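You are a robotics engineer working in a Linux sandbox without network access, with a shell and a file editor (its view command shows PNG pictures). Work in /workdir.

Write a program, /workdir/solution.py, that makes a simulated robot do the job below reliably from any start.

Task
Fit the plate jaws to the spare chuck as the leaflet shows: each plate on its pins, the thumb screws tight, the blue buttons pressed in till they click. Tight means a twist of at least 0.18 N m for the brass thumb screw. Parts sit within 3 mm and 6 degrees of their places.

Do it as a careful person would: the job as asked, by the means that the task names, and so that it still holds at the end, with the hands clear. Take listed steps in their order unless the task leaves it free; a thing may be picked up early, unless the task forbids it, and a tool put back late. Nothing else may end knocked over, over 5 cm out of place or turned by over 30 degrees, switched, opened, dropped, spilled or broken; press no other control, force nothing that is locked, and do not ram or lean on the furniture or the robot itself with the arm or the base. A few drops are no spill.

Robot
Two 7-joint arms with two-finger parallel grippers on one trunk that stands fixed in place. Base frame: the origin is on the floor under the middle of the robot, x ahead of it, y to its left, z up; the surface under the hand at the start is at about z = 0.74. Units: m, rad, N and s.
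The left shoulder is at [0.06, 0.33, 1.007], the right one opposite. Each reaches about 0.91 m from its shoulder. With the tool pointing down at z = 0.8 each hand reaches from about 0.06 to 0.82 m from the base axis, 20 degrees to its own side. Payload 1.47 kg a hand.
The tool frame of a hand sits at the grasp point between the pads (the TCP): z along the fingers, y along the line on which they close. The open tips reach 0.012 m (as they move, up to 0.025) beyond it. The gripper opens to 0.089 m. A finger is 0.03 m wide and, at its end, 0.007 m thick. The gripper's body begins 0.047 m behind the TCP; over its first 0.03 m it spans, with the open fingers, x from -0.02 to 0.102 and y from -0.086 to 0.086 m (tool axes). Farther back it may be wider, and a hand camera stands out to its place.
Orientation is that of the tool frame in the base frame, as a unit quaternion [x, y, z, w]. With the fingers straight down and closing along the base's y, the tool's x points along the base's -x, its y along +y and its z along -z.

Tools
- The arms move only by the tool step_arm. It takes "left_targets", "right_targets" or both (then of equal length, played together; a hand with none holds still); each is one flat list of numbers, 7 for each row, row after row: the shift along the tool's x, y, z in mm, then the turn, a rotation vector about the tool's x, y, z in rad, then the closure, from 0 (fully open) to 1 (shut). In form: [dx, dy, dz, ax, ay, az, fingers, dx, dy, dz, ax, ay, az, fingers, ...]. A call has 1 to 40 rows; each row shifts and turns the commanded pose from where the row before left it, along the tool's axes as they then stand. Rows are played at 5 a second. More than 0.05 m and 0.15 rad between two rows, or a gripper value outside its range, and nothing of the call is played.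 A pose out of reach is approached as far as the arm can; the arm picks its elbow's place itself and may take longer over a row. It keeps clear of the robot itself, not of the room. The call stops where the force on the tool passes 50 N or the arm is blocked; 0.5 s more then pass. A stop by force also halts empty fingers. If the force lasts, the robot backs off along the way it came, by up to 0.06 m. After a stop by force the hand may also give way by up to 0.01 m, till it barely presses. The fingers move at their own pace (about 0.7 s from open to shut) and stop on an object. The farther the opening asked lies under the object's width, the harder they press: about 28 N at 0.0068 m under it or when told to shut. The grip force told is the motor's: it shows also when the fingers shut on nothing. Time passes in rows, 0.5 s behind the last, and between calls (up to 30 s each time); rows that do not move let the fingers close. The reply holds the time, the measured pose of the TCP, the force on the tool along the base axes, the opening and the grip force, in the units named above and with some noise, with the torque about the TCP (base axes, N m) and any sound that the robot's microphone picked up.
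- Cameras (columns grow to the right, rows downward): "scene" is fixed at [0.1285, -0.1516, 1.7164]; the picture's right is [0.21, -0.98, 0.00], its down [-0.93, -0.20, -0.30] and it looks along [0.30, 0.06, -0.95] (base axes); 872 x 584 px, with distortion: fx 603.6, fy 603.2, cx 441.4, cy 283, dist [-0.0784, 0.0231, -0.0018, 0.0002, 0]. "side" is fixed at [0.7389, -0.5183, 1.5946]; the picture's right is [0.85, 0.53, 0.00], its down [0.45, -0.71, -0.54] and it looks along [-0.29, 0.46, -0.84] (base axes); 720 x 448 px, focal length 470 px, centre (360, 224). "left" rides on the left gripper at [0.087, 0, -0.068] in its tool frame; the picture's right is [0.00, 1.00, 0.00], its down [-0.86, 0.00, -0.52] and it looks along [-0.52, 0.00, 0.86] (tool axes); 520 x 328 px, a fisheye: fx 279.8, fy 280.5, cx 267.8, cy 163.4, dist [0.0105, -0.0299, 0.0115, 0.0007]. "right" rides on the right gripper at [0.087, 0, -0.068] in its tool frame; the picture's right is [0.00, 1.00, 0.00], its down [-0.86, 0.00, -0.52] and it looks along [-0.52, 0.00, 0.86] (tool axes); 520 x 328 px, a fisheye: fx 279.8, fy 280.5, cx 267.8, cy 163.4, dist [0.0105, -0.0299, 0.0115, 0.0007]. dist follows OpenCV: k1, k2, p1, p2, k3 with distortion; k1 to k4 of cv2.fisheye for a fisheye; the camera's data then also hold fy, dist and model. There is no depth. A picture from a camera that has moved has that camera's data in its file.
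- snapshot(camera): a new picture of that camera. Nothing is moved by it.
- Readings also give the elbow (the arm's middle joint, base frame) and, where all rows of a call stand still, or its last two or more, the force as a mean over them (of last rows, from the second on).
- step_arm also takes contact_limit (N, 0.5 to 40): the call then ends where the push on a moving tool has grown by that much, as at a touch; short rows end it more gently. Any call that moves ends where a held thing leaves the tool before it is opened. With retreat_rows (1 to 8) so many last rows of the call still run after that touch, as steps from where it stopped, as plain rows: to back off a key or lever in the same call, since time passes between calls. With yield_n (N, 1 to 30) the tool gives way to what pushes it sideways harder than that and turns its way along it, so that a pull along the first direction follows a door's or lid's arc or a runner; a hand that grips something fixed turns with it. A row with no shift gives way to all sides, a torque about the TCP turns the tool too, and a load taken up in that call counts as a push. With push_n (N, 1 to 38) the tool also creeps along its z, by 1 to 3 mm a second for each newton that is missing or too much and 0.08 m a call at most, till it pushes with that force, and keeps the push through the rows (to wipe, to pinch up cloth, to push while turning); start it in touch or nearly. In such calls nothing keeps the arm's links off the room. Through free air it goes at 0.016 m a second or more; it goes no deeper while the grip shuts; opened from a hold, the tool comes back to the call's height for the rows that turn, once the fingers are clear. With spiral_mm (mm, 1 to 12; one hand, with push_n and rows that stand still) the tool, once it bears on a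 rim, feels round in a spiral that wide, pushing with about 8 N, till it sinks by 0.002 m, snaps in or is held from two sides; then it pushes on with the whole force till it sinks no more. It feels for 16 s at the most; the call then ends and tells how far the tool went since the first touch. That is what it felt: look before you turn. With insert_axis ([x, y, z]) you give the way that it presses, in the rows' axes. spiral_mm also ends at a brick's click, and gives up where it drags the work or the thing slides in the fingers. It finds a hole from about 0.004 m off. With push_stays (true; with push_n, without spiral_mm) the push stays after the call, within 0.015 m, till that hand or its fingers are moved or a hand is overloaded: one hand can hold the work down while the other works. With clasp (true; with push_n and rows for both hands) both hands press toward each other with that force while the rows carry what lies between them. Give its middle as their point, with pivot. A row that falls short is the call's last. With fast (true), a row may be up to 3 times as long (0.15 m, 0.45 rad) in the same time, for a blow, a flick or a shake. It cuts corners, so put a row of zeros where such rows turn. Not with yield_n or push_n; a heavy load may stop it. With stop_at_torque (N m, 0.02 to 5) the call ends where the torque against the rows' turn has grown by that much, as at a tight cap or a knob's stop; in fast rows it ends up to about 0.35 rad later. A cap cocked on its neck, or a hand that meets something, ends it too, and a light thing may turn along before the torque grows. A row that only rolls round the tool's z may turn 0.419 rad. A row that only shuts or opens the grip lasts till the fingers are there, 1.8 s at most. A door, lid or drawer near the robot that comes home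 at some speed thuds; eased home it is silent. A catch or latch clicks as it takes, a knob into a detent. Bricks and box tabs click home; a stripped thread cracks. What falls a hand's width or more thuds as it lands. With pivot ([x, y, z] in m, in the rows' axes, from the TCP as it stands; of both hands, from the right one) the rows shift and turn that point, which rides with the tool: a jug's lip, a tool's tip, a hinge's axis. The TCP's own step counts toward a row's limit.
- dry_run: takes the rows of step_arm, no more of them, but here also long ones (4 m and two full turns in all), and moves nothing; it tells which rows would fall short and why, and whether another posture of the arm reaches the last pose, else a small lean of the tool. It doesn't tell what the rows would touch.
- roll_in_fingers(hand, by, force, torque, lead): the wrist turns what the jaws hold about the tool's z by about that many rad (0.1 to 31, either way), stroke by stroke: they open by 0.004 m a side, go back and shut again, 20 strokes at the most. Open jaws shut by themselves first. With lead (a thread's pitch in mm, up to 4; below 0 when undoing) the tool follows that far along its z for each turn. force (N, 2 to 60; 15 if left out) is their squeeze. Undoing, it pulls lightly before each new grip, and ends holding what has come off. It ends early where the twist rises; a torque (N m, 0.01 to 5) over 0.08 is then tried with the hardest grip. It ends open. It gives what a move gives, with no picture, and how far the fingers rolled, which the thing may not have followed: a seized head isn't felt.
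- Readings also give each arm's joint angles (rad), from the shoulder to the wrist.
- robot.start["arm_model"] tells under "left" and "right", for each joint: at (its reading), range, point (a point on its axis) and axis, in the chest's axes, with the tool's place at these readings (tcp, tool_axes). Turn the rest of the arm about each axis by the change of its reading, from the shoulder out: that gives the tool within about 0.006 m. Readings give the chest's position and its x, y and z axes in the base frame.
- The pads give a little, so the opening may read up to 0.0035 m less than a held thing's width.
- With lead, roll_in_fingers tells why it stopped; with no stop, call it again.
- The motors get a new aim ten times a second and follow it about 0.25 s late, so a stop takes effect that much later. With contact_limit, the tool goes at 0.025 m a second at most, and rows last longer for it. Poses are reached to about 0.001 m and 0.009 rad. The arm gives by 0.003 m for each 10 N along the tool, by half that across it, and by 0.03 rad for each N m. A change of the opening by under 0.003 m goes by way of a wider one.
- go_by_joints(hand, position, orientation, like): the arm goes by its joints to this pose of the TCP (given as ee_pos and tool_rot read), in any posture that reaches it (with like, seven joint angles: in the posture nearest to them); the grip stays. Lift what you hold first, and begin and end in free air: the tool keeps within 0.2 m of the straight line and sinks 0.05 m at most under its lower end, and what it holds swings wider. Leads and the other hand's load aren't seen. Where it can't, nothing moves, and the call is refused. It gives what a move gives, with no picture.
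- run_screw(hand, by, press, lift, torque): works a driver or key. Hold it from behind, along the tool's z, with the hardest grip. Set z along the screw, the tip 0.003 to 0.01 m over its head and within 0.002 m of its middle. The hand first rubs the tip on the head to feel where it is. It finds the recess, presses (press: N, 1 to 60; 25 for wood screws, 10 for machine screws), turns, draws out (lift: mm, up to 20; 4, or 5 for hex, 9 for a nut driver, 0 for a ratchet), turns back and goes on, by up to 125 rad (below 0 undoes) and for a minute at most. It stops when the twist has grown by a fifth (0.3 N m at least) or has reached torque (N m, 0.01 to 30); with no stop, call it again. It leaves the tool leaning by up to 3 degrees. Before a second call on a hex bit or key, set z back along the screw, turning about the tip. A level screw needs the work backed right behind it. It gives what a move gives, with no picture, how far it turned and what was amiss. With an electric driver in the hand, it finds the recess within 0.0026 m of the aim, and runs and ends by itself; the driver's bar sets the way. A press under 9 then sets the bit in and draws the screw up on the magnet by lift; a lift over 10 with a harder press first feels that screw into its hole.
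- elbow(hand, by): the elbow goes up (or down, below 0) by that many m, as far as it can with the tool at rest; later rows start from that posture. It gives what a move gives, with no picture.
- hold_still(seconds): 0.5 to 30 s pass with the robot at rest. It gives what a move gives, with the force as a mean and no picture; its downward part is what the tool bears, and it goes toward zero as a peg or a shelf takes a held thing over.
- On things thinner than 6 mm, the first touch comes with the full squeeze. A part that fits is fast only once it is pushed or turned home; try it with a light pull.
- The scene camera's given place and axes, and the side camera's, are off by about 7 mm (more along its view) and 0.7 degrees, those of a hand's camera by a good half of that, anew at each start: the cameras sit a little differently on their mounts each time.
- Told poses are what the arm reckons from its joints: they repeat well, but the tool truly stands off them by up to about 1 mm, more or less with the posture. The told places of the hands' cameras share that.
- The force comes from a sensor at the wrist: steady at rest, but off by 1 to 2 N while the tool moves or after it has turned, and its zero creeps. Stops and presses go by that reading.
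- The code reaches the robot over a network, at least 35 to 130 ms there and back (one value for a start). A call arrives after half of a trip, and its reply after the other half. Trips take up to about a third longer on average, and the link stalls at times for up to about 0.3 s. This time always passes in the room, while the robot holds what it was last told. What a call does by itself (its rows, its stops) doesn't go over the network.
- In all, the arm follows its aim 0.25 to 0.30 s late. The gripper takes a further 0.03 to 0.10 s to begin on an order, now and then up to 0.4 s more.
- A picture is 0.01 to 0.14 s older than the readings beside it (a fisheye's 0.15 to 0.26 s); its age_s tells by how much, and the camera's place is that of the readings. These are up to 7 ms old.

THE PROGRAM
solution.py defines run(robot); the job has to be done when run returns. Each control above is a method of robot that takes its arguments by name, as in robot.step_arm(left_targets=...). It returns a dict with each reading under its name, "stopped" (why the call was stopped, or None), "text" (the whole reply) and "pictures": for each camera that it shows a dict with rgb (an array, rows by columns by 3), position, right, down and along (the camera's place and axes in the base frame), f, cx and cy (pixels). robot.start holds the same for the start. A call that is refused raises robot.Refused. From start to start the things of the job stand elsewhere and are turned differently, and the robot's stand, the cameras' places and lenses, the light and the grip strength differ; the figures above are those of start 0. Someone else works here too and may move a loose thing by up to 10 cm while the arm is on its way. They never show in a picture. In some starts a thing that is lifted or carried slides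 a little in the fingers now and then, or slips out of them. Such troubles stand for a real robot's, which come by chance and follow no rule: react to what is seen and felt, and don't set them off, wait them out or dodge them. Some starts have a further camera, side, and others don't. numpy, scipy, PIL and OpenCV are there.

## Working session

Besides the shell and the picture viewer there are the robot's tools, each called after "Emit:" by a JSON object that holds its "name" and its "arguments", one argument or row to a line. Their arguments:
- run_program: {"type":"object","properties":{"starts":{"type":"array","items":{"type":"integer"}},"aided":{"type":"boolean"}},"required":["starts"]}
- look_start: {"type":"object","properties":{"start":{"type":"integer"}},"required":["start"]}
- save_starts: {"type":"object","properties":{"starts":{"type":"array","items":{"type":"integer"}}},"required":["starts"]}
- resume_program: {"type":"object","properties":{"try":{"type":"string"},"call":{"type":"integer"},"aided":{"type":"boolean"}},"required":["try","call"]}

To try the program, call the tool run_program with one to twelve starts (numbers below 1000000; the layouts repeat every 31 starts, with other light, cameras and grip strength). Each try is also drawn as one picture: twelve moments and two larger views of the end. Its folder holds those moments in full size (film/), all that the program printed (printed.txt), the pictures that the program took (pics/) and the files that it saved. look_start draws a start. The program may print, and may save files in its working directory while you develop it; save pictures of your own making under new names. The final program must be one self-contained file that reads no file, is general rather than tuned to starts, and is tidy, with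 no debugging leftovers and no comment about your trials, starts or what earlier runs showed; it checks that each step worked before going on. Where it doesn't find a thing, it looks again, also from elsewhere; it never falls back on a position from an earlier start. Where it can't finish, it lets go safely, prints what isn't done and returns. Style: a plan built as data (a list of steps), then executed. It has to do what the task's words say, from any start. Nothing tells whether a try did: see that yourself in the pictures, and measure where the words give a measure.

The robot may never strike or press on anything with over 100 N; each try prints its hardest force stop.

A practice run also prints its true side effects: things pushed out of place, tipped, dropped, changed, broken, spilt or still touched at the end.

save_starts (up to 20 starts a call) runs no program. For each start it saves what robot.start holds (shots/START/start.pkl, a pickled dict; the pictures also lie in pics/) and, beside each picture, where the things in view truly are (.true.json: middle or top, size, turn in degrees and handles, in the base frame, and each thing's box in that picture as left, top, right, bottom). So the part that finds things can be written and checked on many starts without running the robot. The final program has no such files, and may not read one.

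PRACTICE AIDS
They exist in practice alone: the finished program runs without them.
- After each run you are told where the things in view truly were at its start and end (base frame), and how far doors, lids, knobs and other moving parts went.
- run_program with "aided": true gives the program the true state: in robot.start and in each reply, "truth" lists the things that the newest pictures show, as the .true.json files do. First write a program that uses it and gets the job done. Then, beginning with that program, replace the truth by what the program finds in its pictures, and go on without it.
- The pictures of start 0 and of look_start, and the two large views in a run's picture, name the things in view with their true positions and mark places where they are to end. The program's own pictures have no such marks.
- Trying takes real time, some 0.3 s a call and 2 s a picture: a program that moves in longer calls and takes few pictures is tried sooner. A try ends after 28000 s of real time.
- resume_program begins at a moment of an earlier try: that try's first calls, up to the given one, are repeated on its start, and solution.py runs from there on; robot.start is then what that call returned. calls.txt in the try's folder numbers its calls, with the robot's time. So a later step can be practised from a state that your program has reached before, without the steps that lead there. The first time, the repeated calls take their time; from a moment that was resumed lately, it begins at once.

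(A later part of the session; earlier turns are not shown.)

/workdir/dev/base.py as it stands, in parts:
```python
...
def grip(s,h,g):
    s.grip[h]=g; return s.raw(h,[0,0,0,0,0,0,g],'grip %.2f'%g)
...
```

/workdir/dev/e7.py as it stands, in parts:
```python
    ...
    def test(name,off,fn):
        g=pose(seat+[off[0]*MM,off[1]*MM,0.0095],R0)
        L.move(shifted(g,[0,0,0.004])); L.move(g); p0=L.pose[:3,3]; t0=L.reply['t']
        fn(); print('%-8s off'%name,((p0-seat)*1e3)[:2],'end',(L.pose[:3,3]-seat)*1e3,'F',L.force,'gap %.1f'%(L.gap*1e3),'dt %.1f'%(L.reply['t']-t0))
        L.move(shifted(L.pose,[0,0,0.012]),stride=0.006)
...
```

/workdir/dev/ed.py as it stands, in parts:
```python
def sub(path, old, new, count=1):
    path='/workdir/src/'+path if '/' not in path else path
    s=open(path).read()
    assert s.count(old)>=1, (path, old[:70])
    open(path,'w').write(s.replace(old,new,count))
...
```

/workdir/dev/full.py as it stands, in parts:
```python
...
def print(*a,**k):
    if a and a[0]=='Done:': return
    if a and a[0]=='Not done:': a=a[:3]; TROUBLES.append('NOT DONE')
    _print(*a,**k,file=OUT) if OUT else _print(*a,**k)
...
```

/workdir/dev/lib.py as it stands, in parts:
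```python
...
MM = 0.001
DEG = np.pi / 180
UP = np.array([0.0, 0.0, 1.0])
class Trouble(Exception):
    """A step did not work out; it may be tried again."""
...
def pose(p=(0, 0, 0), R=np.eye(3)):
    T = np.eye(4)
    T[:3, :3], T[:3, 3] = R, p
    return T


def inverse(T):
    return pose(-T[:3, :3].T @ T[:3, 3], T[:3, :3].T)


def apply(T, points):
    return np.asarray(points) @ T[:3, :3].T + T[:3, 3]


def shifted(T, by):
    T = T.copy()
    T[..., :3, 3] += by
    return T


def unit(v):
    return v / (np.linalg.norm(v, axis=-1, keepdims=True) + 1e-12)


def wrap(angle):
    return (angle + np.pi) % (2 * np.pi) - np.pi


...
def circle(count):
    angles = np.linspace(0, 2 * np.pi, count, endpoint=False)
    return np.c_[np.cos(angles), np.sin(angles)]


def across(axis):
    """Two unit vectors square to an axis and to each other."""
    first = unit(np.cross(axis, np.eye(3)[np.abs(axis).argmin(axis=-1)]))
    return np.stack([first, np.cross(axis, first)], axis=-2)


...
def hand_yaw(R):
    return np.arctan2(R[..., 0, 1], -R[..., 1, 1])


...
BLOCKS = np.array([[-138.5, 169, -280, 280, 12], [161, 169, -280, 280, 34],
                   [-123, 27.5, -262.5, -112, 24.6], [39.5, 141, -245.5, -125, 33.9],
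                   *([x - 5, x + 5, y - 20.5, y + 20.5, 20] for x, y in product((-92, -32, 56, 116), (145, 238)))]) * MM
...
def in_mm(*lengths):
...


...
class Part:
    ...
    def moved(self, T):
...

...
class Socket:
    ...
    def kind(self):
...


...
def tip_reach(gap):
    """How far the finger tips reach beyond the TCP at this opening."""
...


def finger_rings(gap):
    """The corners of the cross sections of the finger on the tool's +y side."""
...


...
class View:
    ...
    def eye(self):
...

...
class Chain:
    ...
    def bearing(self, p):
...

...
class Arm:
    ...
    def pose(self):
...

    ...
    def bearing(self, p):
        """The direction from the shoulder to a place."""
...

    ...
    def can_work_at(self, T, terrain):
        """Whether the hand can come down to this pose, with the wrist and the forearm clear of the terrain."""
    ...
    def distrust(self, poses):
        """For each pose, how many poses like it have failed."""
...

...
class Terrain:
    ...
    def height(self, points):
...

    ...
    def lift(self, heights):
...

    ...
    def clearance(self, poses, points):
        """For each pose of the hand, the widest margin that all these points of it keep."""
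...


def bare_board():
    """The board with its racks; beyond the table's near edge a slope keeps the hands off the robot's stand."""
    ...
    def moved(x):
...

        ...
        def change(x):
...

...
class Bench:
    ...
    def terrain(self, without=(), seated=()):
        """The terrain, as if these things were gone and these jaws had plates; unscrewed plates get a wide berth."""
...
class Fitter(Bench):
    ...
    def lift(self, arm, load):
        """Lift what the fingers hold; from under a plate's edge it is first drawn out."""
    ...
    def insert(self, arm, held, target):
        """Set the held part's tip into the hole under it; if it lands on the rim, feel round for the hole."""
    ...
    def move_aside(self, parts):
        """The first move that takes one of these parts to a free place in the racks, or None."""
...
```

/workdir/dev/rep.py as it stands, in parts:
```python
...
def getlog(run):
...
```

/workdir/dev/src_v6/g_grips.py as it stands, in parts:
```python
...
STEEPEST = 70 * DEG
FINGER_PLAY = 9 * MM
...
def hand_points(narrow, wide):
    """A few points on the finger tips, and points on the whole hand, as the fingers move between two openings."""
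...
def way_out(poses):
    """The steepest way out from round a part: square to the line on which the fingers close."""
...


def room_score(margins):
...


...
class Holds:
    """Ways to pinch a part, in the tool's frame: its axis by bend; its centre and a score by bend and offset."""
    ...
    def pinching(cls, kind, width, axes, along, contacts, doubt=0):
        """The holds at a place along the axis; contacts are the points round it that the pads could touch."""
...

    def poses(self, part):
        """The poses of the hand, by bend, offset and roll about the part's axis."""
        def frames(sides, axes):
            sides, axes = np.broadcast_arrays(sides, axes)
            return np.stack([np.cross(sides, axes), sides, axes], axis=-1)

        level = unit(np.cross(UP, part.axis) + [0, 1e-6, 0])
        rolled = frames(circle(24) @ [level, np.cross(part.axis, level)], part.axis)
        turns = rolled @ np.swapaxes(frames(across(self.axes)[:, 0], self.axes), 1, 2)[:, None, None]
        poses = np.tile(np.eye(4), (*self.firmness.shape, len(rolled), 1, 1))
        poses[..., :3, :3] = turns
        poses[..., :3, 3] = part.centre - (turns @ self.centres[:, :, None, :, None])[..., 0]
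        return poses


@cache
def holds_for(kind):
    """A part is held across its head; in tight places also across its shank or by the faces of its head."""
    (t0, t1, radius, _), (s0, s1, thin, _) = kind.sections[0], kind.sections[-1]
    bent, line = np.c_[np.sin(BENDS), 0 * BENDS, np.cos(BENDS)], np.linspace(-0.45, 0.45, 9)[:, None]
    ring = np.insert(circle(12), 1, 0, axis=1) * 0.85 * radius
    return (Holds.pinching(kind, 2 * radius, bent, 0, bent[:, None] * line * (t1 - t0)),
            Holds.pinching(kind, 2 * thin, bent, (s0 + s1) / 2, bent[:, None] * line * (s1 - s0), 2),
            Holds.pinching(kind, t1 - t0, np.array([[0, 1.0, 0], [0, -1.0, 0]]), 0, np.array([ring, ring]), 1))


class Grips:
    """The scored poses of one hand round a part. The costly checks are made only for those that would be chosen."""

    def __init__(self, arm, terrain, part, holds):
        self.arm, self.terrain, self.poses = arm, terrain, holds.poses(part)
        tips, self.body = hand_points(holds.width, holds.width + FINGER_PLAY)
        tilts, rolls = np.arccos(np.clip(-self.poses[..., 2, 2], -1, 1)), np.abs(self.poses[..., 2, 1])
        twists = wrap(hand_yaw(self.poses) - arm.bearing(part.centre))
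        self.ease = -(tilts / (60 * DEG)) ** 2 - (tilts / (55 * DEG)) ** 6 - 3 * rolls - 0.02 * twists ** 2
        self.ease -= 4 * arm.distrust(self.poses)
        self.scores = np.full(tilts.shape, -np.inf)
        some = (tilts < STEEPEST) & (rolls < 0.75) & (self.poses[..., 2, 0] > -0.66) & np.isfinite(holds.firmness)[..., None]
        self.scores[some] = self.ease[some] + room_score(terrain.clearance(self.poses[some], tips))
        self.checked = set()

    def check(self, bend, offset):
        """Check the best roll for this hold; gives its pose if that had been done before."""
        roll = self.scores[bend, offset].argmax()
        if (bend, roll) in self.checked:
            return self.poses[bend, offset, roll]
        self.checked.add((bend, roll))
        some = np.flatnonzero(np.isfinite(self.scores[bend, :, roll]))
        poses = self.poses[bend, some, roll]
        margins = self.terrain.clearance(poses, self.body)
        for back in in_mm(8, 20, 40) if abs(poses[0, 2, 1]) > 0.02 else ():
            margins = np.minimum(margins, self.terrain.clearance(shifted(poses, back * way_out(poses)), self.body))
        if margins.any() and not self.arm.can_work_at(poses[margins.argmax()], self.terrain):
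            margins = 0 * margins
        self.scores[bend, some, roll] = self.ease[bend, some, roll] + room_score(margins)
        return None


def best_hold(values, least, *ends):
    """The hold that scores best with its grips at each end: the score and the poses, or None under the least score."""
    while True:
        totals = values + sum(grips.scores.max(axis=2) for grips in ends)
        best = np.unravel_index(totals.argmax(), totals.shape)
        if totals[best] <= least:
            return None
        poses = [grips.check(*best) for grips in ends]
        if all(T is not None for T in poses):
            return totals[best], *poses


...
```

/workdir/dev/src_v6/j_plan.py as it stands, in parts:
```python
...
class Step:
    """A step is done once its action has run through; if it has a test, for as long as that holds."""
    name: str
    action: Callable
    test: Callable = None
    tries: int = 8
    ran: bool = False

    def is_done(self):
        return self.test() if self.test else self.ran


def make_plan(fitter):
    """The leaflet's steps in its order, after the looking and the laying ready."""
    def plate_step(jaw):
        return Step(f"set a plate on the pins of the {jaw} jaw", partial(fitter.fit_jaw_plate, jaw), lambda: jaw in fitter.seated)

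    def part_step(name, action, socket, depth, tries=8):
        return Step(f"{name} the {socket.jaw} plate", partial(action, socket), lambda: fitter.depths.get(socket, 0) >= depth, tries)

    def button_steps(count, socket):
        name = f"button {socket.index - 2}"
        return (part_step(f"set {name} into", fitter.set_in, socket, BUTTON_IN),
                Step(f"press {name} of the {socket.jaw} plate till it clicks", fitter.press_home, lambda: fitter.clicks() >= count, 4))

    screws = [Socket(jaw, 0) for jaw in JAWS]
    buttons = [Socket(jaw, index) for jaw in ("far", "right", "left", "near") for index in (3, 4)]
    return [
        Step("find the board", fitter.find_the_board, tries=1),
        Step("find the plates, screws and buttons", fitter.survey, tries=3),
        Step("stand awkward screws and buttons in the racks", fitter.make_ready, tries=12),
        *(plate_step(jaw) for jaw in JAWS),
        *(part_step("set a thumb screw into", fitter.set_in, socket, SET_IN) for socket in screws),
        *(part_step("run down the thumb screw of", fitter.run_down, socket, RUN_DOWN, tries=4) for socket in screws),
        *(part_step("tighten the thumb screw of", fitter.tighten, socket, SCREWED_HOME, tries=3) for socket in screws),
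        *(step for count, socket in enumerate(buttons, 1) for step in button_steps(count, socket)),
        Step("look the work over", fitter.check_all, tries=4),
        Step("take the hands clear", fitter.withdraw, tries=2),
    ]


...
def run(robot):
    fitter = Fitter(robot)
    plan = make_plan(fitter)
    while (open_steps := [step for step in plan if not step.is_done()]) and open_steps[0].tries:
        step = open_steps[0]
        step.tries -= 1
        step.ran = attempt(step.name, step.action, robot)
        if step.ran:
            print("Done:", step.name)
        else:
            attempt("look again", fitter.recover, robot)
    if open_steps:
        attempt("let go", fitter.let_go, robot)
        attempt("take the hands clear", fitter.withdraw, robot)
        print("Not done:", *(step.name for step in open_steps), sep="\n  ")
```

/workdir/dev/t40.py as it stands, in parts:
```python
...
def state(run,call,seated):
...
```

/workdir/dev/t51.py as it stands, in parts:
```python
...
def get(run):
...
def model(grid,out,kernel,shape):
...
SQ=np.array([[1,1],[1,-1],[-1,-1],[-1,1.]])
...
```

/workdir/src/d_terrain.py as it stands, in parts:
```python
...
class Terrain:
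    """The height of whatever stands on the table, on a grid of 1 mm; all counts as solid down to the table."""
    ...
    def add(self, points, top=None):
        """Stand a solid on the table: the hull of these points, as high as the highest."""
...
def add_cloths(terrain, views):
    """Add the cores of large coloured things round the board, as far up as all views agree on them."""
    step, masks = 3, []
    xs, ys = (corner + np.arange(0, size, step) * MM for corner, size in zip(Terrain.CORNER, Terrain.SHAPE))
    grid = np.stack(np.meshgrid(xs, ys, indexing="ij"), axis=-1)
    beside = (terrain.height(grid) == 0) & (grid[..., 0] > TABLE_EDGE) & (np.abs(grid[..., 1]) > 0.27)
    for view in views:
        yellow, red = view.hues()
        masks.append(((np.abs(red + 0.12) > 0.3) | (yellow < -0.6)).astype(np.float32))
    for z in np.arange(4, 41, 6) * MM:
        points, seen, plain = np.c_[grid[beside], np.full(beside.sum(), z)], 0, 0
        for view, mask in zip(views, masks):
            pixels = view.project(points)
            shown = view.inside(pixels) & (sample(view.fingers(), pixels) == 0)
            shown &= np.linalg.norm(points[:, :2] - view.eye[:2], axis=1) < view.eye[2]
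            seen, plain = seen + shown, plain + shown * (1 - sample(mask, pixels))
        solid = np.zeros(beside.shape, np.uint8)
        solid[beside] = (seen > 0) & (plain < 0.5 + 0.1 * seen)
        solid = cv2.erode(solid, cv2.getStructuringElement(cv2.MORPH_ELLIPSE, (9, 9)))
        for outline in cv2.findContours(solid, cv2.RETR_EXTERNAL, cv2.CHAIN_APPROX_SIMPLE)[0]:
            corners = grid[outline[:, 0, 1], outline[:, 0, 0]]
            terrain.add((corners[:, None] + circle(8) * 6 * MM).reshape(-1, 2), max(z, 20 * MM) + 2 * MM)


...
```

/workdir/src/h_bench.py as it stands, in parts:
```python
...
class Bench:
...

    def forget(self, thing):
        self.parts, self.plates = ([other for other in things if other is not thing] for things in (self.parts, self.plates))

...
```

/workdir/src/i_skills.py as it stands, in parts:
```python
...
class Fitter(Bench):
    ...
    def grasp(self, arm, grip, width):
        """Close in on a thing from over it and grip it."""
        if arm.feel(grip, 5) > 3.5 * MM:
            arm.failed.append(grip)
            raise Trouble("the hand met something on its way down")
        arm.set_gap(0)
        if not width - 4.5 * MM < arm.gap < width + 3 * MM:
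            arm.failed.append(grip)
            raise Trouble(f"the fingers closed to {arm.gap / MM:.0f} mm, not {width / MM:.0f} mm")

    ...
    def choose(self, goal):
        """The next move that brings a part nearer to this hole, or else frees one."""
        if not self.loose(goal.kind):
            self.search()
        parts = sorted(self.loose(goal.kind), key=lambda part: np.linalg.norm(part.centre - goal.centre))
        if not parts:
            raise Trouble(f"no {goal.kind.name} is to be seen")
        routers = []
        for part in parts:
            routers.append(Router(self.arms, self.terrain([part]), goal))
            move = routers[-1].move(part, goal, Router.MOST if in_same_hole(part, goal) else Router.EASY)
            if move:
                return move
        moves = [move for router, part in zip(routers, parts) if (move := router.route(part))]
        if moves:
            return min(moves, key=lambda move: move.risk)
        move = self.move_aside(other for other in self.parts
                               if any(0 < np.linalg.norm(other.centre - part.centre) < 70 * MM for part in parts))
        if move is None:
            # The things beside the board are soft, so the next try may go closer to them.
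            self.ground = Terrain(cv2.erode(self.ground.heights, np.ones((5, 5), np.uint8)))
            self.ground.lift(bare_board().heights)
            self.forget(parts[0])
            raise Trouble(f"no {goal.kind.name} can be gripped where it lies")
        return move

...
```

View /workdir/v/a.png

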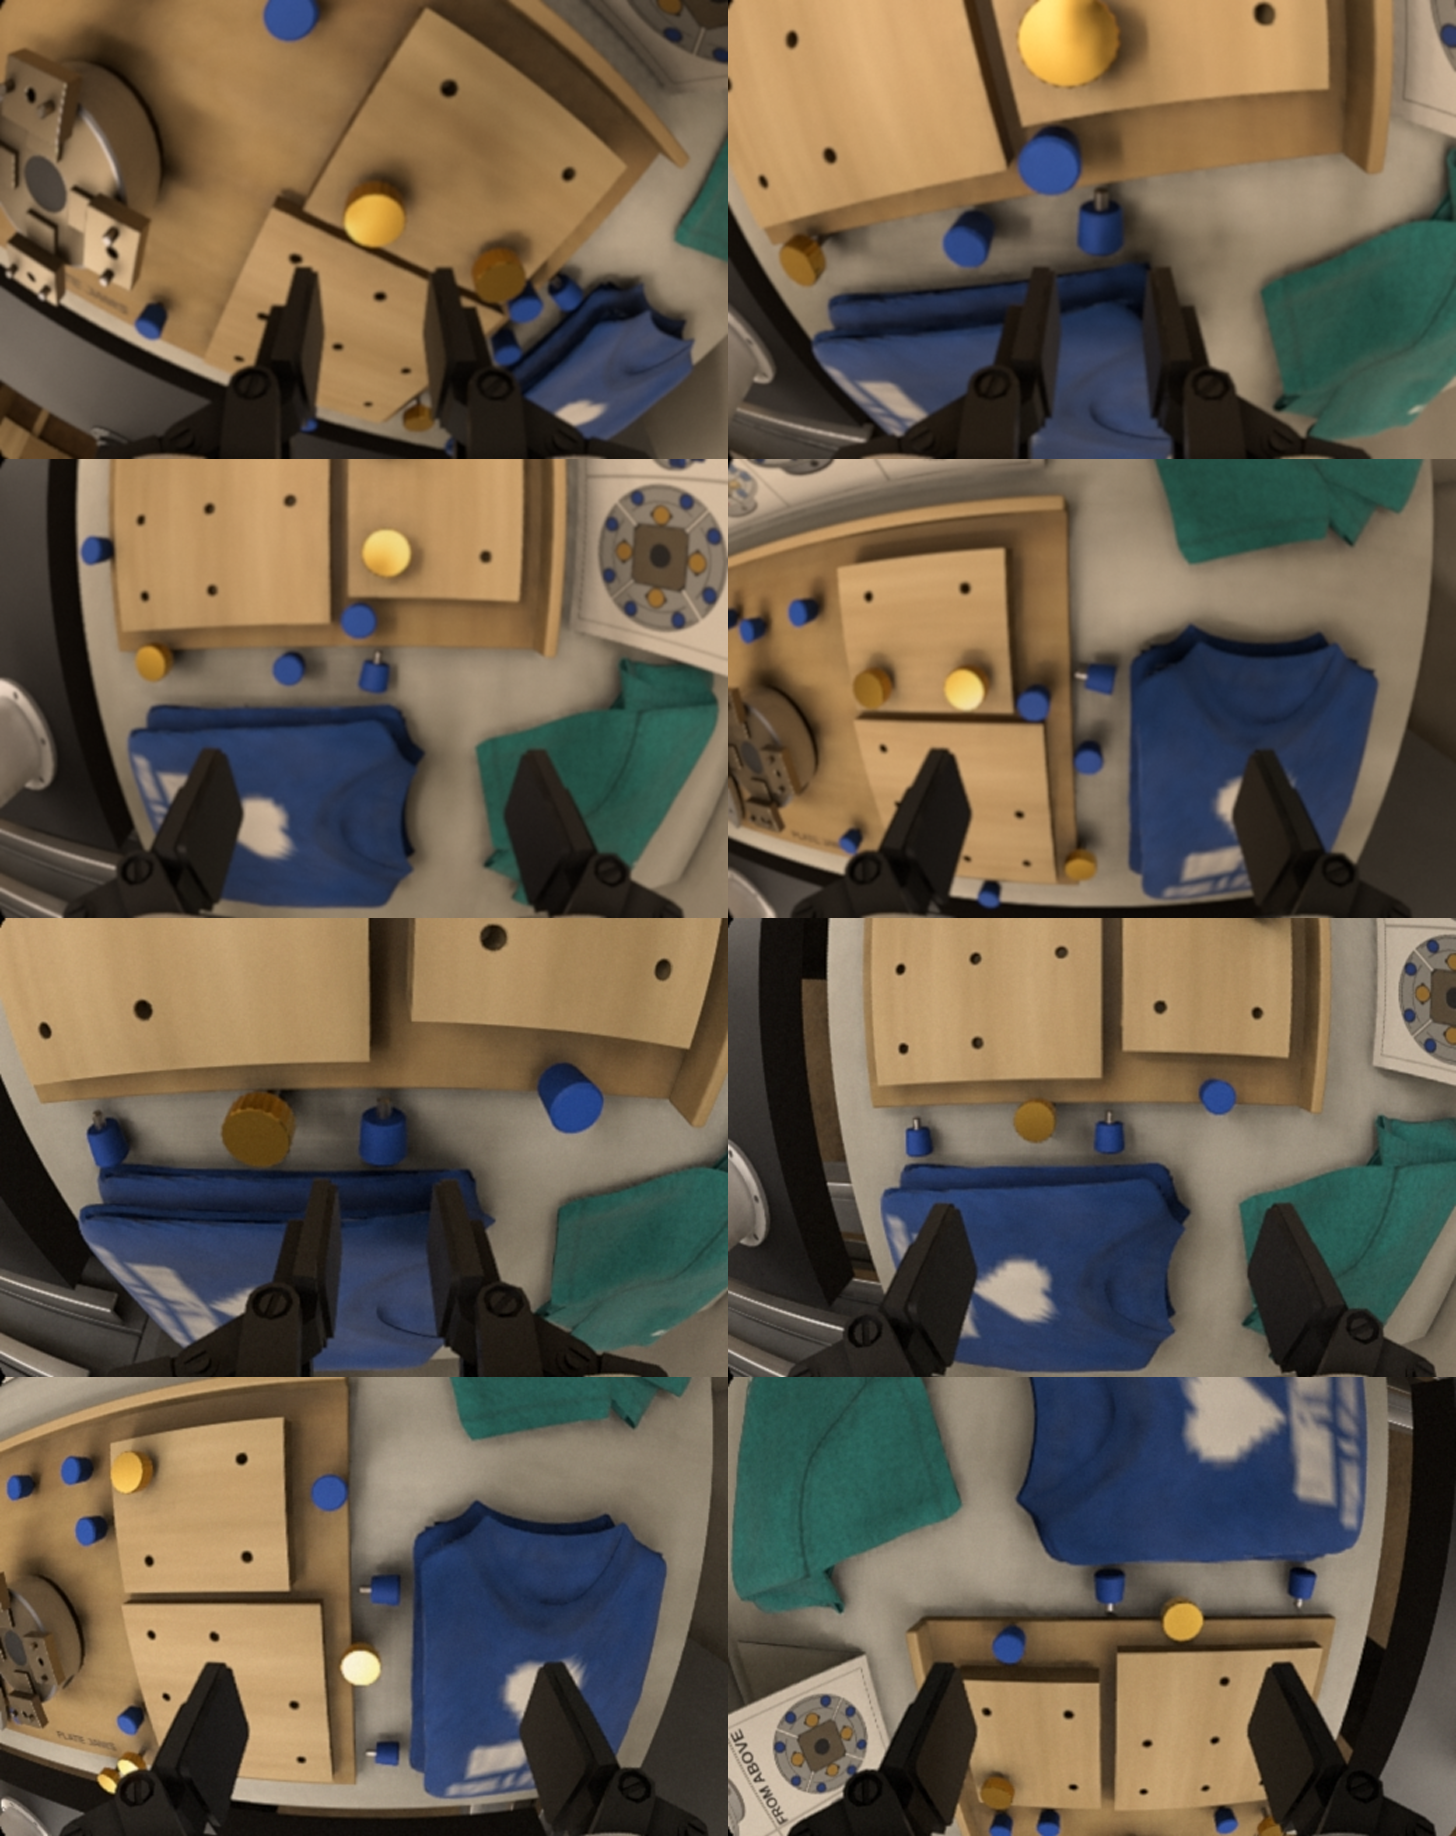

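```bash
cd /workdir; cat > dev/t53.py <<'E'
import sys,os; sys.path.insert(0,'dev')
from rep import *
for run in ('041_start48','041_start49'):
    log,ex=getlog(run)
    for i,(n,k,r) in enumerate(log[:125]):
        if n=='step_arm' and k.get('contact_limit')==5:
            side='left' if 'left_targets' in k else 'right'; B=ex[side[0].upper()+'b']
            T=inverse(B)@pose(r[side+'_ee_pos'],Rotation.from_quat(r[side+'_tool_rot']).as_matrix())
            if T[1,3]>-0.285: continue
            p=next(log[j][2] for j in range(i-1,0,-1) if side+'_ft_force' in log[j][2])
            F=np.array(r[side+'_ft_force'])-p[side+'_ft_force']; Q=np.array(r[side+'_ft_torque'])-p[side+'_ft_torque']
            R=finger_rings(r[side+'_finger_gap']); P=apply(T,np.concatenate([R,R*[1,-1,1]],axis=1))[0]
            print(run,i,side,(r['stopped'] or '')[:110]); print('   tcp',T[:3,3]*1e3,'F',F,'Q',Q,'lever',np.cross(F,Q)/F.dot(F)*1e3,'yaw %.1f'%(hand_yaw(T)/DEG))
            print('   tips',(P*1e3).round().astype(int).tolist())
E
python dev/t53.py; grep -n -i "shirt" runs/041_start48/*.txt | head
```

```text
041_start48 58 right stopped in row 11 (right hand): the force on the tool changed by as much as was asked; the commanded pose now 
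   tcp [  55.32 -299.52   38.17] F [-0.1  0.2  1.1] Q [-0.03  0.09 -0.01] lever [-80.16 -26.98  -2.38] yaw 80.0
   tips [[67, -318, 14], [72, -287, 14], [79, -289, 14], [73, -319, 14], [39, -313, 14], [44, -282, 14], [37, -281, 14], [32, -312, 14]]
041_start48 71 right stopped in row 12 (right hand): the force on the tool changed by as much as was asked; the commanded pose now 
   tcp [  55.42 -299.92   38.07] F [ 0.   0.4 -0.1] Q [-0.07 -0.01  0.  ] lever [ -5.88  41.18 164.71] yaw -100.2
   tips [[44, -283, 13], [38, -313, 14], [31, -312, 14], [37, -282, 13], [72, -288, 13], [67, -319, 14], [74, -320, 14], [79, -289, 13]]
041_start48 85 left stopped in row 12 (left hand): the force on the tool changed by as much as was asked; the commanded pose now l
   tcp [  56.   -300.75   40.25] F [ 0.1 -0.2 -0.2] Q [ 0.03  0.02 -0.01] lever [ 66.67 -55.56  88.89] yaw -101.3
   tips [[45, -283, 16], [39, -313, 16], [32, -312, 16], [38, -282, 16], [73, -289, 16], [67, -319, 16], [74, -320, 16], [80, -290, 16]]
041_start48 96 left stopped in row 11 (left hand): the force on the tool changed by as much as was asked; the commanded pose now l
   tcp [  56.   -299.25   37.15] F [-0.7  0.1  1.2] Q [ 0.07 -0.01 -0.01] lever [ 5.67 39.69 -0.  ] yaw 81.2
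   tips [[67, -320, 15], [72, -290, 11], [79, -291, 11], [74, -321, 15], [39, -315, 15], [44, -285, 11], [37, -284, 11], [32, -314, 15]]
041_start48 106 right stopped in row 11 (right hand): the force on the tool changed by as much as was asked; the commanded pose now 
   tcp [  54.72 -298.02   36.57] F [-0.1 -0.1  0.2] Q [ 0.    0.01 -0.01] lever [-16.67 -16.67 -16.67] yaw 82.7
   tips [[67, -318, 14], [71, -288, 10], [77, -289, 10], [74, -319, 14], [38, -314, 14], [42, -284, 10], [35, -283, 10], [31, -314, 14]]
041_start48 117 right stopped in row 10 (right hand): the force on the tool changed by as much as was asked; the commanded pose now 
   tcp [  54.62 -300.12   38.17] F [ 0.3  0.3 -0.1] Q [-0.05  0.05  0.01] lever [ 42.11  10.53 157.89] yaw -99.9
   tips [[42, -284, 13], [37, -314, 15], [30, -313, 15], [35, -282, 13], [72, -289, 13], [66, -319, 15], [73, -320, 15], [79, -290, 13]]
041_start49 37 right stopped in row 10 (right hand): the force on the tool changed by as much as was asked; the commanded pose now 
   tcp [  32.32 -298.03   36.29] F [-1.5  1.2  0.6] Q [-0.18 -0.18  0.04] lever [ 38.52 -11.85 120.  ] yaw 89.8
   tips [[47, -317, 14], [47, -286, 10], [54, -286, 10], [54, -317, 14], [18, -317, 14], [18, -286, 10], [11, -286, 10], [11, -317, 14]]
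041_start49 48 right 
   tcp [  32.14 -298.14   28.69] F [ 0.3 -0.5  0. ] Q [0.08 0.05 0.01] lever [-14.71  -8.82 161.76] yaw -89.3
   tips [[17, -286, 3], [18, -316, 6], [11, -317, 6], [10, -286, 3], [47, -285, 3], [47, -316, 6], [54, -316, 6], [54, -285, 3]]
041_start49 79 right 
   tcp [-103.56 -299.41   29.35] F [ 0.9 -1.  -0.3] Q [ 0.14  0.13 -0.02] lever [ 31.05 -12.63 135.26] yaw 89.5
   tips [[-89, -318, 7], [-89, -287, 3], [-82, -288, 3], [-82, -318, 7], [-118, -318, 7], [-118, -287, 3], [-125, -287, 3], [-125, -318, 7]]
```

```bash
cd /workdir; cat > dev/t54.py <<'E'
"""best moves for parts in the channel under cloth model variants"""
import sys,os; sys.path.insert(0,'dev')
from t51 import *
from t40 import state
E9=cv2.getStructuringElement(cv2.MORPH_ELLIPSE,(9,9))
def rect(m): return lambda c:(cv2.boxPoints(cv2.minAreaRect((c*1e3).astype(np.float32)))[:,None]*MM+circle(8)*m*MM).reshape(-1,2)
def hull(m): return lambda c:(c[:,None]+SQ*m*MM).reshape(-1,2)
VAR={'old':VAR['old'],'sq8':(E9,hull(8)),'rect7':(E9,rect(7))}
def md(m):
    if m is None: return 'NONE'
    hold=m.part.moved(inverse(m.grip))
    return '%s w%.0f r%4.1f x%3.0f d%4.1f yaw%4d tilt%3d roll%3d >l%d'%(m.arm.side[0],m.width*1e3,m.risk,hold.centre[0]*1e3,(tip_reach(m.width)-hold.centre[2])*1e3,hand_yaw(m.grip)/DEG,np.arcsin(m.grip[2,0])/DEG,np.arcsin(m.grip[2,1])/DEG,m.target.lean/DEG)
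def go(run):
    grid,out,des,n=get(run)
    log,ex=getlog(run); st=[e for e in ex['ev'] if e[1]=='stock']
    first=next((e for e in st if len(e[2])==12),st[0])
    f=state(run,first[0],[]); res=[]
    far=f.ground.heights.copy(); far[:(int((0.17+0.36)*1e3))]=0
    for p in list(f.parts):
        if p.centre[1]<-0.284 and -0.14<p.centre[0]<0.1 and p.lean>50*DEG:
            s='%s %s%s l%d h%d'%(run,p.kind.name[:2],(p.centre*1e3).round().astype(int),p.lean/DEG,np.arctan2(p.axis[1],p.axis[0])/DEG)
            for k,v in VAR.items():
                f.ground=bare_board(); f.ground.lift(model(grid,out,*v).heights); f.ground.lift(far)
                ys=np.arange(-0.282,-0.4,-0.001); h=f.ground.height(np.c_[np.full(len(ys),p.centre[0]),ys]); e=ys[(h>0.015).argmax()] if h.max()>0.015 else 0
                s+='\n     %5s %4.0f %s'%(k,e*1e3,md(f.move_aside([p])))
            res.append(s)
    return res
if __name__=='__main__':
    runs=sys.argv[1:]
    for r in Pool(2).map(go,runs): print(*r,sep='\n')
E
time python dev/t54.py 041_start48 041_start49 041_start78 040_start32 040_start47 039_start44 039_start60 039_start69 038_start57 037_start20 037_start27 039_start56
```

```text
041_start48 bu[  55 -301    9] l78 h80
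       old -320 r w20 r21.7 x  2 d 3.5 yaw  80 tilt-11 roll  0 >l90
       sq8 -318 r w20 r26.5 x -6 d 0.5 yaw  77 tilt  8 roll-14 >l90
     rect7 -319 NONE
041_start49 bu[  33 -303    9] l81 h89
       old -320 r w20 r20.7 x -2 d 5.5 yaw  89 tilt -8 roll  0 >l90
       sq8 -318 r w20 r21.3 x -4 d 3.5 yaw  89 tilt -8 roll  0 >l90
     rect7 -319 r w20 r21.3 x -4 d 3.5 yaw  89 tilt -8 roll  0 >l90
041_start49 bu[-104 -306    9] l82 h89
       old -327 r w20 r19.8 x -4 d 3.5 yaw  89 tilt -7 roll  0 >l90
       sq8 -321 r w20 r20.1 x -6 d 3.5 yaw  89 tilt -7 roll  0 >l90
     rect7 -319 r w20 r21.6 x -6 d 3.5 yaw  89 tilt -7 roll  0 >l90
041_start78 bu[  14 -300    9] l83 h94
       old -320 r w20 r23.7 x  0 d 5.5 yaw  94 tilt -6 roll  0 >l90
       sq8 -318 r w20 r23.7 x  0 d 5.5 yaw  94 tilt -6 roll  0 >l90
     rect7 -319 r w20 r23.7 x  0 d 5.5 yaw  94 tilt -6 roll  0 >l90
040_start32 bu[  10 -299    9] l83 h92
       old -321 r w20 r21.2 x  2 d 5.5 yaw  92 tilt -6 roll  0 >l90
       sq8 -319 r w20 r24.2 x  0 d 5.5 yaw  92 tilt -6 roll  0 >l90
     rect7 -319 r w20 r24.2 x  0 d 5.5 yaw  92 tilt -6 roll  0 >l90
040_start47 bu[  15 -300    9] l82 h94
       old -317 NONE
       sq8 -315 NONE
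     rect7 -316 NONE
039_start44 bu[  75 -299    9] l82 h78
       old -351 r w20 r21.3 x  4 d 5.5 yaw  78 tilt -7 roll  0 >l90
       sq8 -339 r w20 r26.6 x  2 d 2.0 yaw  78 tilt  2 roll  0 >l90
     rect7 -326 r w20 r24.3 x  4 d 5.5 yaw  78 tilt -7 roll  0 >l90
039_start60 bu[  55 -302    9] l83 h90
       old -320 r w20 r19.8 x  2 d 3.5 yaw -89 tilt  6 roll  0 >l90
       sq8 -318 r w20 r23.7 x  2 d 5.5 yaw -89 tilt  6 roll  0 >l90
     rect7 -319 r w20 r20.7 x  2 d 5.5 yaw -89 tilt  6 roll  0 >l90
039_start60 bu[ -91 -305    9] l82 h92
       old -323 r w20 r19.7 x  2 d 3.5 yaw -87 tilt  7 roll  0 >l90
       sq8 -321 r w20 r21.3 x  4 d 3.5 yaw -87 tilt  7 roll  0 >l90
     rect7 -319 r w20 r24.6 x  6 d 3.5 yaw -87 tilt  7 roll  0 >l90
039_start69 bu[ -35 -303    9] l82 h94
       old -320 r w20 r23.2 x -2 d 2.0 yaw  94 tilt-17 roll  0 >l90
       sq8 -318 r w20 r24.3 x -4 d 3.5 yaw  94 tilt -7 roll  0 >l90
     rect7 -319 r w20 r23.8 x -4 d 5.5 yaw  94 tilt -7 roll  0 >l90
038_start57 bu[  19 -303    9] l180 h0
       old -321 r w20 r24.3 x  0 d-1.5 yaw  90 tilt-20 roll  0 >l115
       sq8 -319 r w20 r25.0 x -2 d 0.5 yaw  90 tilt-20 roll  0 >l115
     rect7 -319 r w20 r25.0 x -2 d 0.5 yaw  90 tilt-20 roll  0 >l115
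037_start20 bu[   5 -298    9] l82 h87
       old -320 r w20 r20.7 x  2 d 5.5 yaw  87 tilt -7 roll  0 >l90
       sq8 -318 r w20 r24.2 x  0 d 3.5 yaw  87 tilt -7 roll  0 >l90
     rect7 -319 r w20 r23.7 x  2 d 5.5 yaw  87 tilt -7 roll  0 >l90

039_start56 th[-102 -309   13] l85 h91
       old -327 r w26 r15.8 x -6 d 5.5 yaw  91 tilt -4 roll  0 >l90
       sq8 -323 r w26 r16.1 x -8 d 5.5 yaw  91 tilt -4 roll  0 >l90
     rect7 -319 r w26 r17.6 x -8 d 5.5 yaw  91 tilt -4 roll  0 >l90
real	0m51.793s
user	1m31.279s
sys	0m8.470s
```

```bash
cd /workdir; cp -r src dev/src_v7; cat > /tmp/e.py <<'E'
import sys; sys.path.insert(0,'dev')
from ed import *
sub('d_terrain.py',"terrain.add((corners[:, None] + circle(8) * 6 * MM).reshape(-1, 2), max(z, 20 * MM) + 2 * MM)",
    "terrain.add(np.vstack([corners + by for by in product(in_mm(-8, 8), repeat=2)]), max(z, 20 * MM) + 2 * MM)")
sub('g_grips.py',"np.swapaxes(frames(across(self.axes)[:, 0], self.axes), 1, 2)","np.swapaxes(frames(unit(np.cross(self.axes, [1e-6, 1, 0])), self.axes), 1, 2)")
sub('g_grips.py','''"""A part is held across its head; in tight places also across its shank or by the faces of its head."""''',
    '''"""A part is held across its head; in tight places also a little askew, across its shank or by the faces of its head."""''')
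sub('g_grips.py',"""    return (Holds.pinching(kind, 2 * radius, bent, 0, bent[:, None] * line * (t1 - t0)),
""","""    head = Holds.pinching(kind, 2 * radius, bent, 0, bent[:, None] * line * (t1 - t0))
    return (head, *(replace(head, axes=unit(bent + [0, askew, 0]), firmness=head.firmness - 1) for askew in (-0.17, 0.17)),
""")
sub('h_bench.py',"""    def forget(self, thing):""",'''    def resize_cloths(self, change):
        """The things beside the board are soft and their edges are known only roughly: erode or dilate them by 2 mm."""
        board = bare_board().heights
        self.ground = Terrain(change(self.ground.heights * (self.ground.heights > board), np.ones((5, 5), np.uint8)))
        self.ground.lift(board)

    def forget(self, thing):''')
sub('i_skills.py',"""            # The things beside the board are soft, so the next try may go closer to them.
            self.ground = Terrain(cv2.erode(self.ground.heights, np.ones((5, 5), np.uint8)))
            self.ground.lift(bare_board().heights)
""","""            self.resize_cloths(cv2.erode)
""")
sub('i_skills.py',"""            arm.failed.append(grip)
            raise Trouble("the hand met something on its way down")""","""            arm.failed.append(grip)
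            if abs(grip[1, 3]) > BLOCKS[0, 3]:
                self.resize_cloths(cv2.dilate)
            raise Trouble("the hand met something on its way down")""")
sub('j_plan.py','''    """A step is done once its action has run through; if it has a test, for as long as that holds."""''',
 '''    """A step is done once its action has run through; if it has a test, for as long as that holds.

    The job goes on without a step that is not needed, once its tries are used up.
    """''')
sub('j_plan.py',"""    ran: bool = False

    def is_done(self):
        return self.test() if self.test else self.ran
""","""    needed: bool = True
    ran: bool = False

    def is_open(self):
        return not (self.test() if self.test else self.ran) and (self.needed or self.tries > 0)
""")
sub('j_plan.py',"fitter.make_ready, tries=12)","fitter.make_ready, tries=10, needed=False)")
sub('j_plan.py',"if not step.is_done()]","if step.is_open()]")
E
python /tmp/e.py; ./build.sh dev/rec.py dev/full.py; sed -i "s/^VAR=.*/VAR={'sq8':(E9,hull(8)),'sq10':(E9,hull(10)),'rect7':(E9,rect(7))}/; s/roll%3d >l%d'%(/roll%3d >l%d skew %.2f'%(/; s/m.target.lean\/DEG)$/m.target.lean\/DEG,hold.axis[1])/" dev/t54.py; time python dev/t54.py 041_start48 041_start49 041_start78 040_start32 040_start47 039_start44 039_start60 039_start69 038_start57 037_start20 039_start56
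```

```text
Shell command timed out.
Tool interaction exceeded 880.0 seconds.
```

```bash

```

```text
(no output)
```

```bash
cd /workdir; ps aux --sort=-%cpu | head -8; free -m; diff -r dev/src_v7 src; grep -n "^VAR" dev/t54.py
```

```text
USER       PID %CPU %MEM    VSZ   RSS TTY      STAT START   TIME COMMAND
root        51  1.2  0.0      0     0 ?        S    Dec22  11:46 [kswapd0]
root         1  0.3  0.3  66920 12608 ?        S<Ll Dec22   2:56 /process_api --firecracker-init --addr 0.0.0.0:2024 --max-ws-buffer-size 32768 --block-local-connections --log-vsock-port 5002 --control-vsock-port 5001 --listen-vsock-port 2024 --tcp-readiness-only --auth-required
root     11380  0.0  0.0      0     0 ?        I    10:41   0:01 [kworker/0:2-cgroup_pidlist_destroy]
root       353  0.0  0.0      0     0 ?        I<   Dec22   0:23 [kworker/1:1H-kblockd]
root     10830  0.0  0.0      0     0 ?        I    09:34   0:01 [kworker/1:2-virtio_vsock]
root        43  0.0  0.0      0     0 ?        SN   Dec22   0:08 [khugepaged]
               total        used        free      shared  buff/cache   available
Mem:            3984         295        3774          13          77        3689
Swap:              0           0           0
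diff -r dev/src_v7/d_terrain.py src/d_terrain.py
109c109
<             terrain.add((corners[:, None] + circle(8) * 6 * MM).reshape(-1, 2), max(z, 20 * MM) + 2 * MM)
---
>             terrain.add(np.vstack([corners + by for by in product(in_mm(-8, 8), repeat=2)]), max(z, 20 * MM) + 2 * MM)
diff -r dev/src_v7/g_grips.py src/g_grips.py
81c81
<         turns = rolled @ np.swapaxes(frames(across(self.axes)[:, 0], self.axes), 1, 2)[:, None, None]
---
>         turns = rolled @ np.swapaxes(frames(unit(np.cross(self.axes, [1e-6, 1, 0])), self.axes), 1, 2)[:, None, None]
90c90
<     """A part is held across its head; in tight places also across its shank or by the faces of its head."""
---
>     """A part is held across its head; in tight places also a little askew, across its shank or by the faces of its head."""
94c94,95
<     return (Holds.pinching(kind, 2 * radius, bent, 0, bent[:, None] * line * (t1 - t0)),
---
>     head = Holds.pinching(kind, 2 * radius, bent, 0, bent[:, None] * line * (t1 - t0))
>     return (head, *(replace(head, axes=unit(bent + [0, askew, 0]), firmness=head.firmness - 1) for askew in (-0.17, 0.17)),
diff -r dev/src_v7/h_bench.py src/h_bench.py
57a58,63
>     def resize_cloths(self, change):
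>         """The things beside the board are soft and their edges are known only roughly: erode or dilate them by 2 mm."""
>         board = bare_board().heights
>         self.ground = Terrain(change(self.ground.heights * (self.ground.heights > board), np.ones((5, 5), np.uint8)))
>         self.ground.lift(board)
> 
diff -r dev/src_v7/i_skills.py src/i_skills.py
24a25,26
>             if abs(grip[1, 3]) > BLOCKS[0, 3]:
>                 self.resize_cloths(cv2.dilate)
226,228c228
<             # The things beside the board are soft, so the next try may go closer to them.
<             self.ground = Terrain(cv2.erode(self.ground.heights, np.ones((5, 5), np.uint8)))
<             self.ground.lift(bare_board().heights)
---
>             self.resize_cloths(cv2.erode)
diff -r dev/src_v7/j_plan.py src/j_plan.py
5c5,8
<     """A step is done once its action has run through; if it has a test, for as long as that holds."""
---
>     """A step is done once its action has run through; if it has a test, for as long as that holds.
> 
>     The job goes on without a step that is not needed, once its tries are used up.
>     """
9a13
>     needed: bool = True
12,13c16,17
<     def is_done(self):
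<         return self.test() if self.test else self.ran
---
>     def is_open(self):
>         return not (self.test() if self.test else self.ran) and (self.needed or self.tries > 0)
34c38
<         Step("stand awkward screws and buttons in the racks", fitter.make_ready, tries=12),
---
>         Step("stand awkward screws and buttons in the racks", fitter.make_ready, tries=10, needed=False),
57c61
<     while (open_steps := [step for step in plan if not step.is_done()]) and open_steps[0].tries:
---
>     while (open_steps := [step for step in plan if step.is_open()]) and open_steps[0].tries:
8:VAR={'sq8':(E9,hull(8)),'sq10':(E9,hull(10)),'rect7':(E9,rect(7))}
```

```bash
cd /workdir; cat > /tmp/e.py <<'E'
import sys; sys.path.insert(0,'dev')
from ed import *
s=open('src/g_grips.py').read()
a=s.index("    def poses(self, part):"); b=s.index("@cache\ndef holds_for")
s=s[:a]+'''    def turns(self, part):
        """The turns of the hand, by bend and by roll about the part's axis."""
        def frames(sides, axes):
            sides, axes = np.broadcast_arrays(sides, axes)
            return np.stack([np.cross(sides, axes), sides, axes], axis=-1)

        level = unit(np.cross(UP, part.axis) + [0, 1e-6, 0])
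        rolled = frames(circle(24) @ [level, np.cross(part.axis, level)], part.axis)
        return rolled @ np.swapaxes(frames(unit(np.cross(self.axes, [1e-6, 1, 0])), self.axes), 1, 2)[:, None]


'''+s[b:]
a=s.index("class Grips:"); b=s.index("def best_hold")
s=s[:a]+'''class Grips:
    """The poses of one hand round a part, scored by bend, offset and roll.

    The costly checks are made only for those that would be chosen.
    """

    def __init__(self, arm, terrain, part, holds):
        self.arm, self.terrain, self.part, self.holds, self.turns = arm, terrain, part, holds, holds.turns(part)
        tips, self.body = hand_points(holds.width, holds.width + FINGER_PLAY)
        tilts, rolls = np.arccos(np.clip(-self.turns[..., 2, 2], -1, 1)), np.abs(self.turns[..., 2, 1])
        twists = wrap(hand_yaw(self.turns) - arm.bearing(part.centre))
        self.ease = -(tilts / (60 * DEG)) ** 2 - (tilts / (55 * DEG)) ** 6 - 3 * rolls - 0.02 * twists ** 2
        fair = (tilts < STEEPEST) & (rolls < 0.75) & (self.turns[..., 2, 0] > -0.66)
        fair = fair[:, None] & np.isfinite(holds.firmness)[..., None]
        self.scores, self.checked = np.full(fair.shape, -np.inf, np.float32), set()
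        some = np.nonzero(fair)
        poses = self.poses(*some)
        self.score(*some, poses, terrain.clearance(poses, tips))

    def poses(self, bend, offsets, roll):
        poses = np.tile(np.eye(4), (len(offsets), 1, 1))
        poses[:, :3, :3] = self.turns[bend, roll]
        poses[:, :3, 3] = self.part.centre - (poses[:, :3, :3] @ self.holds.centres[bend, offsets, :, None])[..., 0]
        return poses

    def score(self, bend, offsets, roll, poses, margins):
        self.scores[bend, offsets, roll] = self.ease[bend, roll] - 4 * self.arm.distrust(poses) + room_score(margins)

    def check(self, bend, offset):
        """Check the best roll for this hold; gives its pose if that had been done before."""
        roll = self.scores[bend, offset].argmax()
        if (bend, roll) in self.checked:
            return self.poses(bend, [offset], roll)[0]
        self.checked.add((bend, roll))
        offsets = np.flatnonzero(np.isfinite(self.scores[bend, :, roll]))
        poses = self.poses(bend, offsets, roll)
        margins = self.terrain.clearance(poses, self.body)
        for back in in_mm(8, 20, 40) if abs(poses[0, 2, 1]) > 0.03 else ():
            margins = np.minimum(margins, self.terrain.clearance(shifted(poses, back * way_out(poses)), self.body))
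        if margins.any() and not self.arm.can_work_at(poses[margins.argmax()], self.terrain):
            margins = 0 * margins
        self.score(bend, offsets, roll, poses, margins)
        return None


'''+s[b:]
open('src/g_grips.py','w').write(s)
E
python /tmp/e.py; ./build.sh dev/rec.py dev/full.py
cat > dev/lim.sh <<'E'
#!/bin/bash
# usage: lim.sh seconds command...
t=$1; shift; ulimit -v 1800000; export OPENBLAS_NUM_THREADS=1 OMP_NUM_THREADS=1 MALLOC_ARENA_MAX=1 OPENCV_FOR_THREADS_NUM=1; exec timeout -k 2 $t "$@"
E
chmod +x dev/lim.sh
python - <<'E'
s=open('/workdir/dev/t54.py').read()
s=s.replace("s+='\\n     %5s %4.0f %s'%(k,e*1e3,md(f.move_aside([p])))","t0=time.process_time(); s+='\\n     %5s %4.0f %s'%(k,e*1e3,md(f.move_aside([p]))); s+=' %.1fs %dMB'%(time.process_time()-t0,resource.getrusage(0).ru_maxrss/1e3)")
s=s.replace("import sys,os;","import sys,os,time,resource;")
s=s.replace("for r in Pool(2).map(go,runs): print(*r,sep='\\n')","for r in map(go,runs): print(*r,sep='\\n',flush=True)")
open('/workdir/dev/t54.py','w').write(s)
E
time dev/lim.sh 200 python dev/t54.py 041_start48 041_start49 040_start47
```

```text
041_start48 bu[  55 -301    9] l78 h80
       sq8 -318 r w20 r23.1 x  2 d 3.5 yaw -90 tilt  1 roll  1 >l90 skew -0.17 2.9s 213MB
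      sq10 -316 r w20 r25.5 x  4 d 5.5 yaw -90 tilt  1 roll  1 >l90 skew -0.17 2.2s 214MB
     rect7 -319 r w20 r21.6 x  2 d 3.5 yaw -90 tilt  1 roll  1 >l90 skew -0.17 2.2s 214MB
041_start49 bu[  33 -303    9] l81 h89
       sq8 -318 r w20 r21.3 x -4 d 3.5 yaw  89 tilt -8 roll  0 >l90 skew 0.00 2.3s 273MB
      sq10 -316 NONE 4.9s 279MB
     rect7 -319 r w20 r21.3 x -4 d 3.5 yaw  89 tilt -8 roll  0 >l90 skew 0.00 1.9s 279MB
041_start49 bu[-104 -306    9] l82 h89
       sq8 -321 r w20 r20.1 x -6 d 3.5 yaw  89 tilt -7 roll  0 >l90 skew 0.00 2.0s 279MB
      sq10 -319 r w20 r24.6 x -6 d 3.5 yaw  89 tilt -7 roll  0 >l90 skew 0.00 2.0s 279MB
     rect7 -319 r w20 r21.6 x -6 d 3.5 yaw  89 tilt -7 roll  0 >l90 skew 0.00 1.8s 279MB
040_start47 bu[  15 -300    9] l82 h94
       sq8 -315 NONE 7.8s 307MB
      sq10 -313 NONE 6.3s 307MB
     rect7 -316 NONE 6.7s 307MB
real	0m44.634s
user	0m43.789s
sys	0m0.355s
```

```bash
cd /workdir; cat > dev/t55.py <<'E'
import sys,time,resource; sys.path.insert(0,'dev')
import t44
from t44 import *
def md(m):
    h=m.part.moved(inverse(m.grip))
    return '%s%s l%d %s w%.0f r%.0f tilt %d%s >l%d'%(m.part.kind.name[:2],(m.part.centre*1e3).round().astype(int),m.part.lean/DEG,m.arm.side[0],m.width*1e3,m.risk,np.arcsin(m.grip[2,0])/DEG,' SKEW' if 0.1<abs(h.axis[1])<0.3 else '',m.target.lean/DEG)
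t44.md=md
for run in sys.argv[1:]:
    t=time.process_time(); r,out=go(run)
    print(run,'%.0fs %dMB'%(time.process_time()-t,resource.getrusage(0).ru_maxrss/1e3),len(out),'moves'); print(*['    '+o for o in out if 'SKEW' in o or 'FAIL' in o or o[0]=='!'],sep='\n',flush=True)
E
(dev/lim.sh 400 python dev/t55.py 041_start48 037_start0 037_start19 037_start27 > /tmp/a.txt 2>&1 &  dev/lim.sh 400 python dev/t55.py 037_start21 037_start8 037_start20 038_start41 038_start57 > /tmp/b.txt 2>&1; wait); cat /tmp/a.txt /tmp/b.txt
```

```text
041_start48 6s 227MB 5 moves
    bu[  55 -301    9] l78 r w20 r21 tilt 1 SKEW >l90
037_start0 34s 264MB 14 moves

037_start19 15s 306MB 9 moves

037_start27 3s 344MB 5 moves

037_start21 7s 281MB 8 moves
    bu[-113  -90   21] l84 r w20 r22 tilt 5 SKEW >l90
037_start8 9s 302MB 8 moves

037_start20 7s 310MB 9 moves

038_start41 9s 317MB 7 moves

038_start57 9s 319MB 6 moves
```

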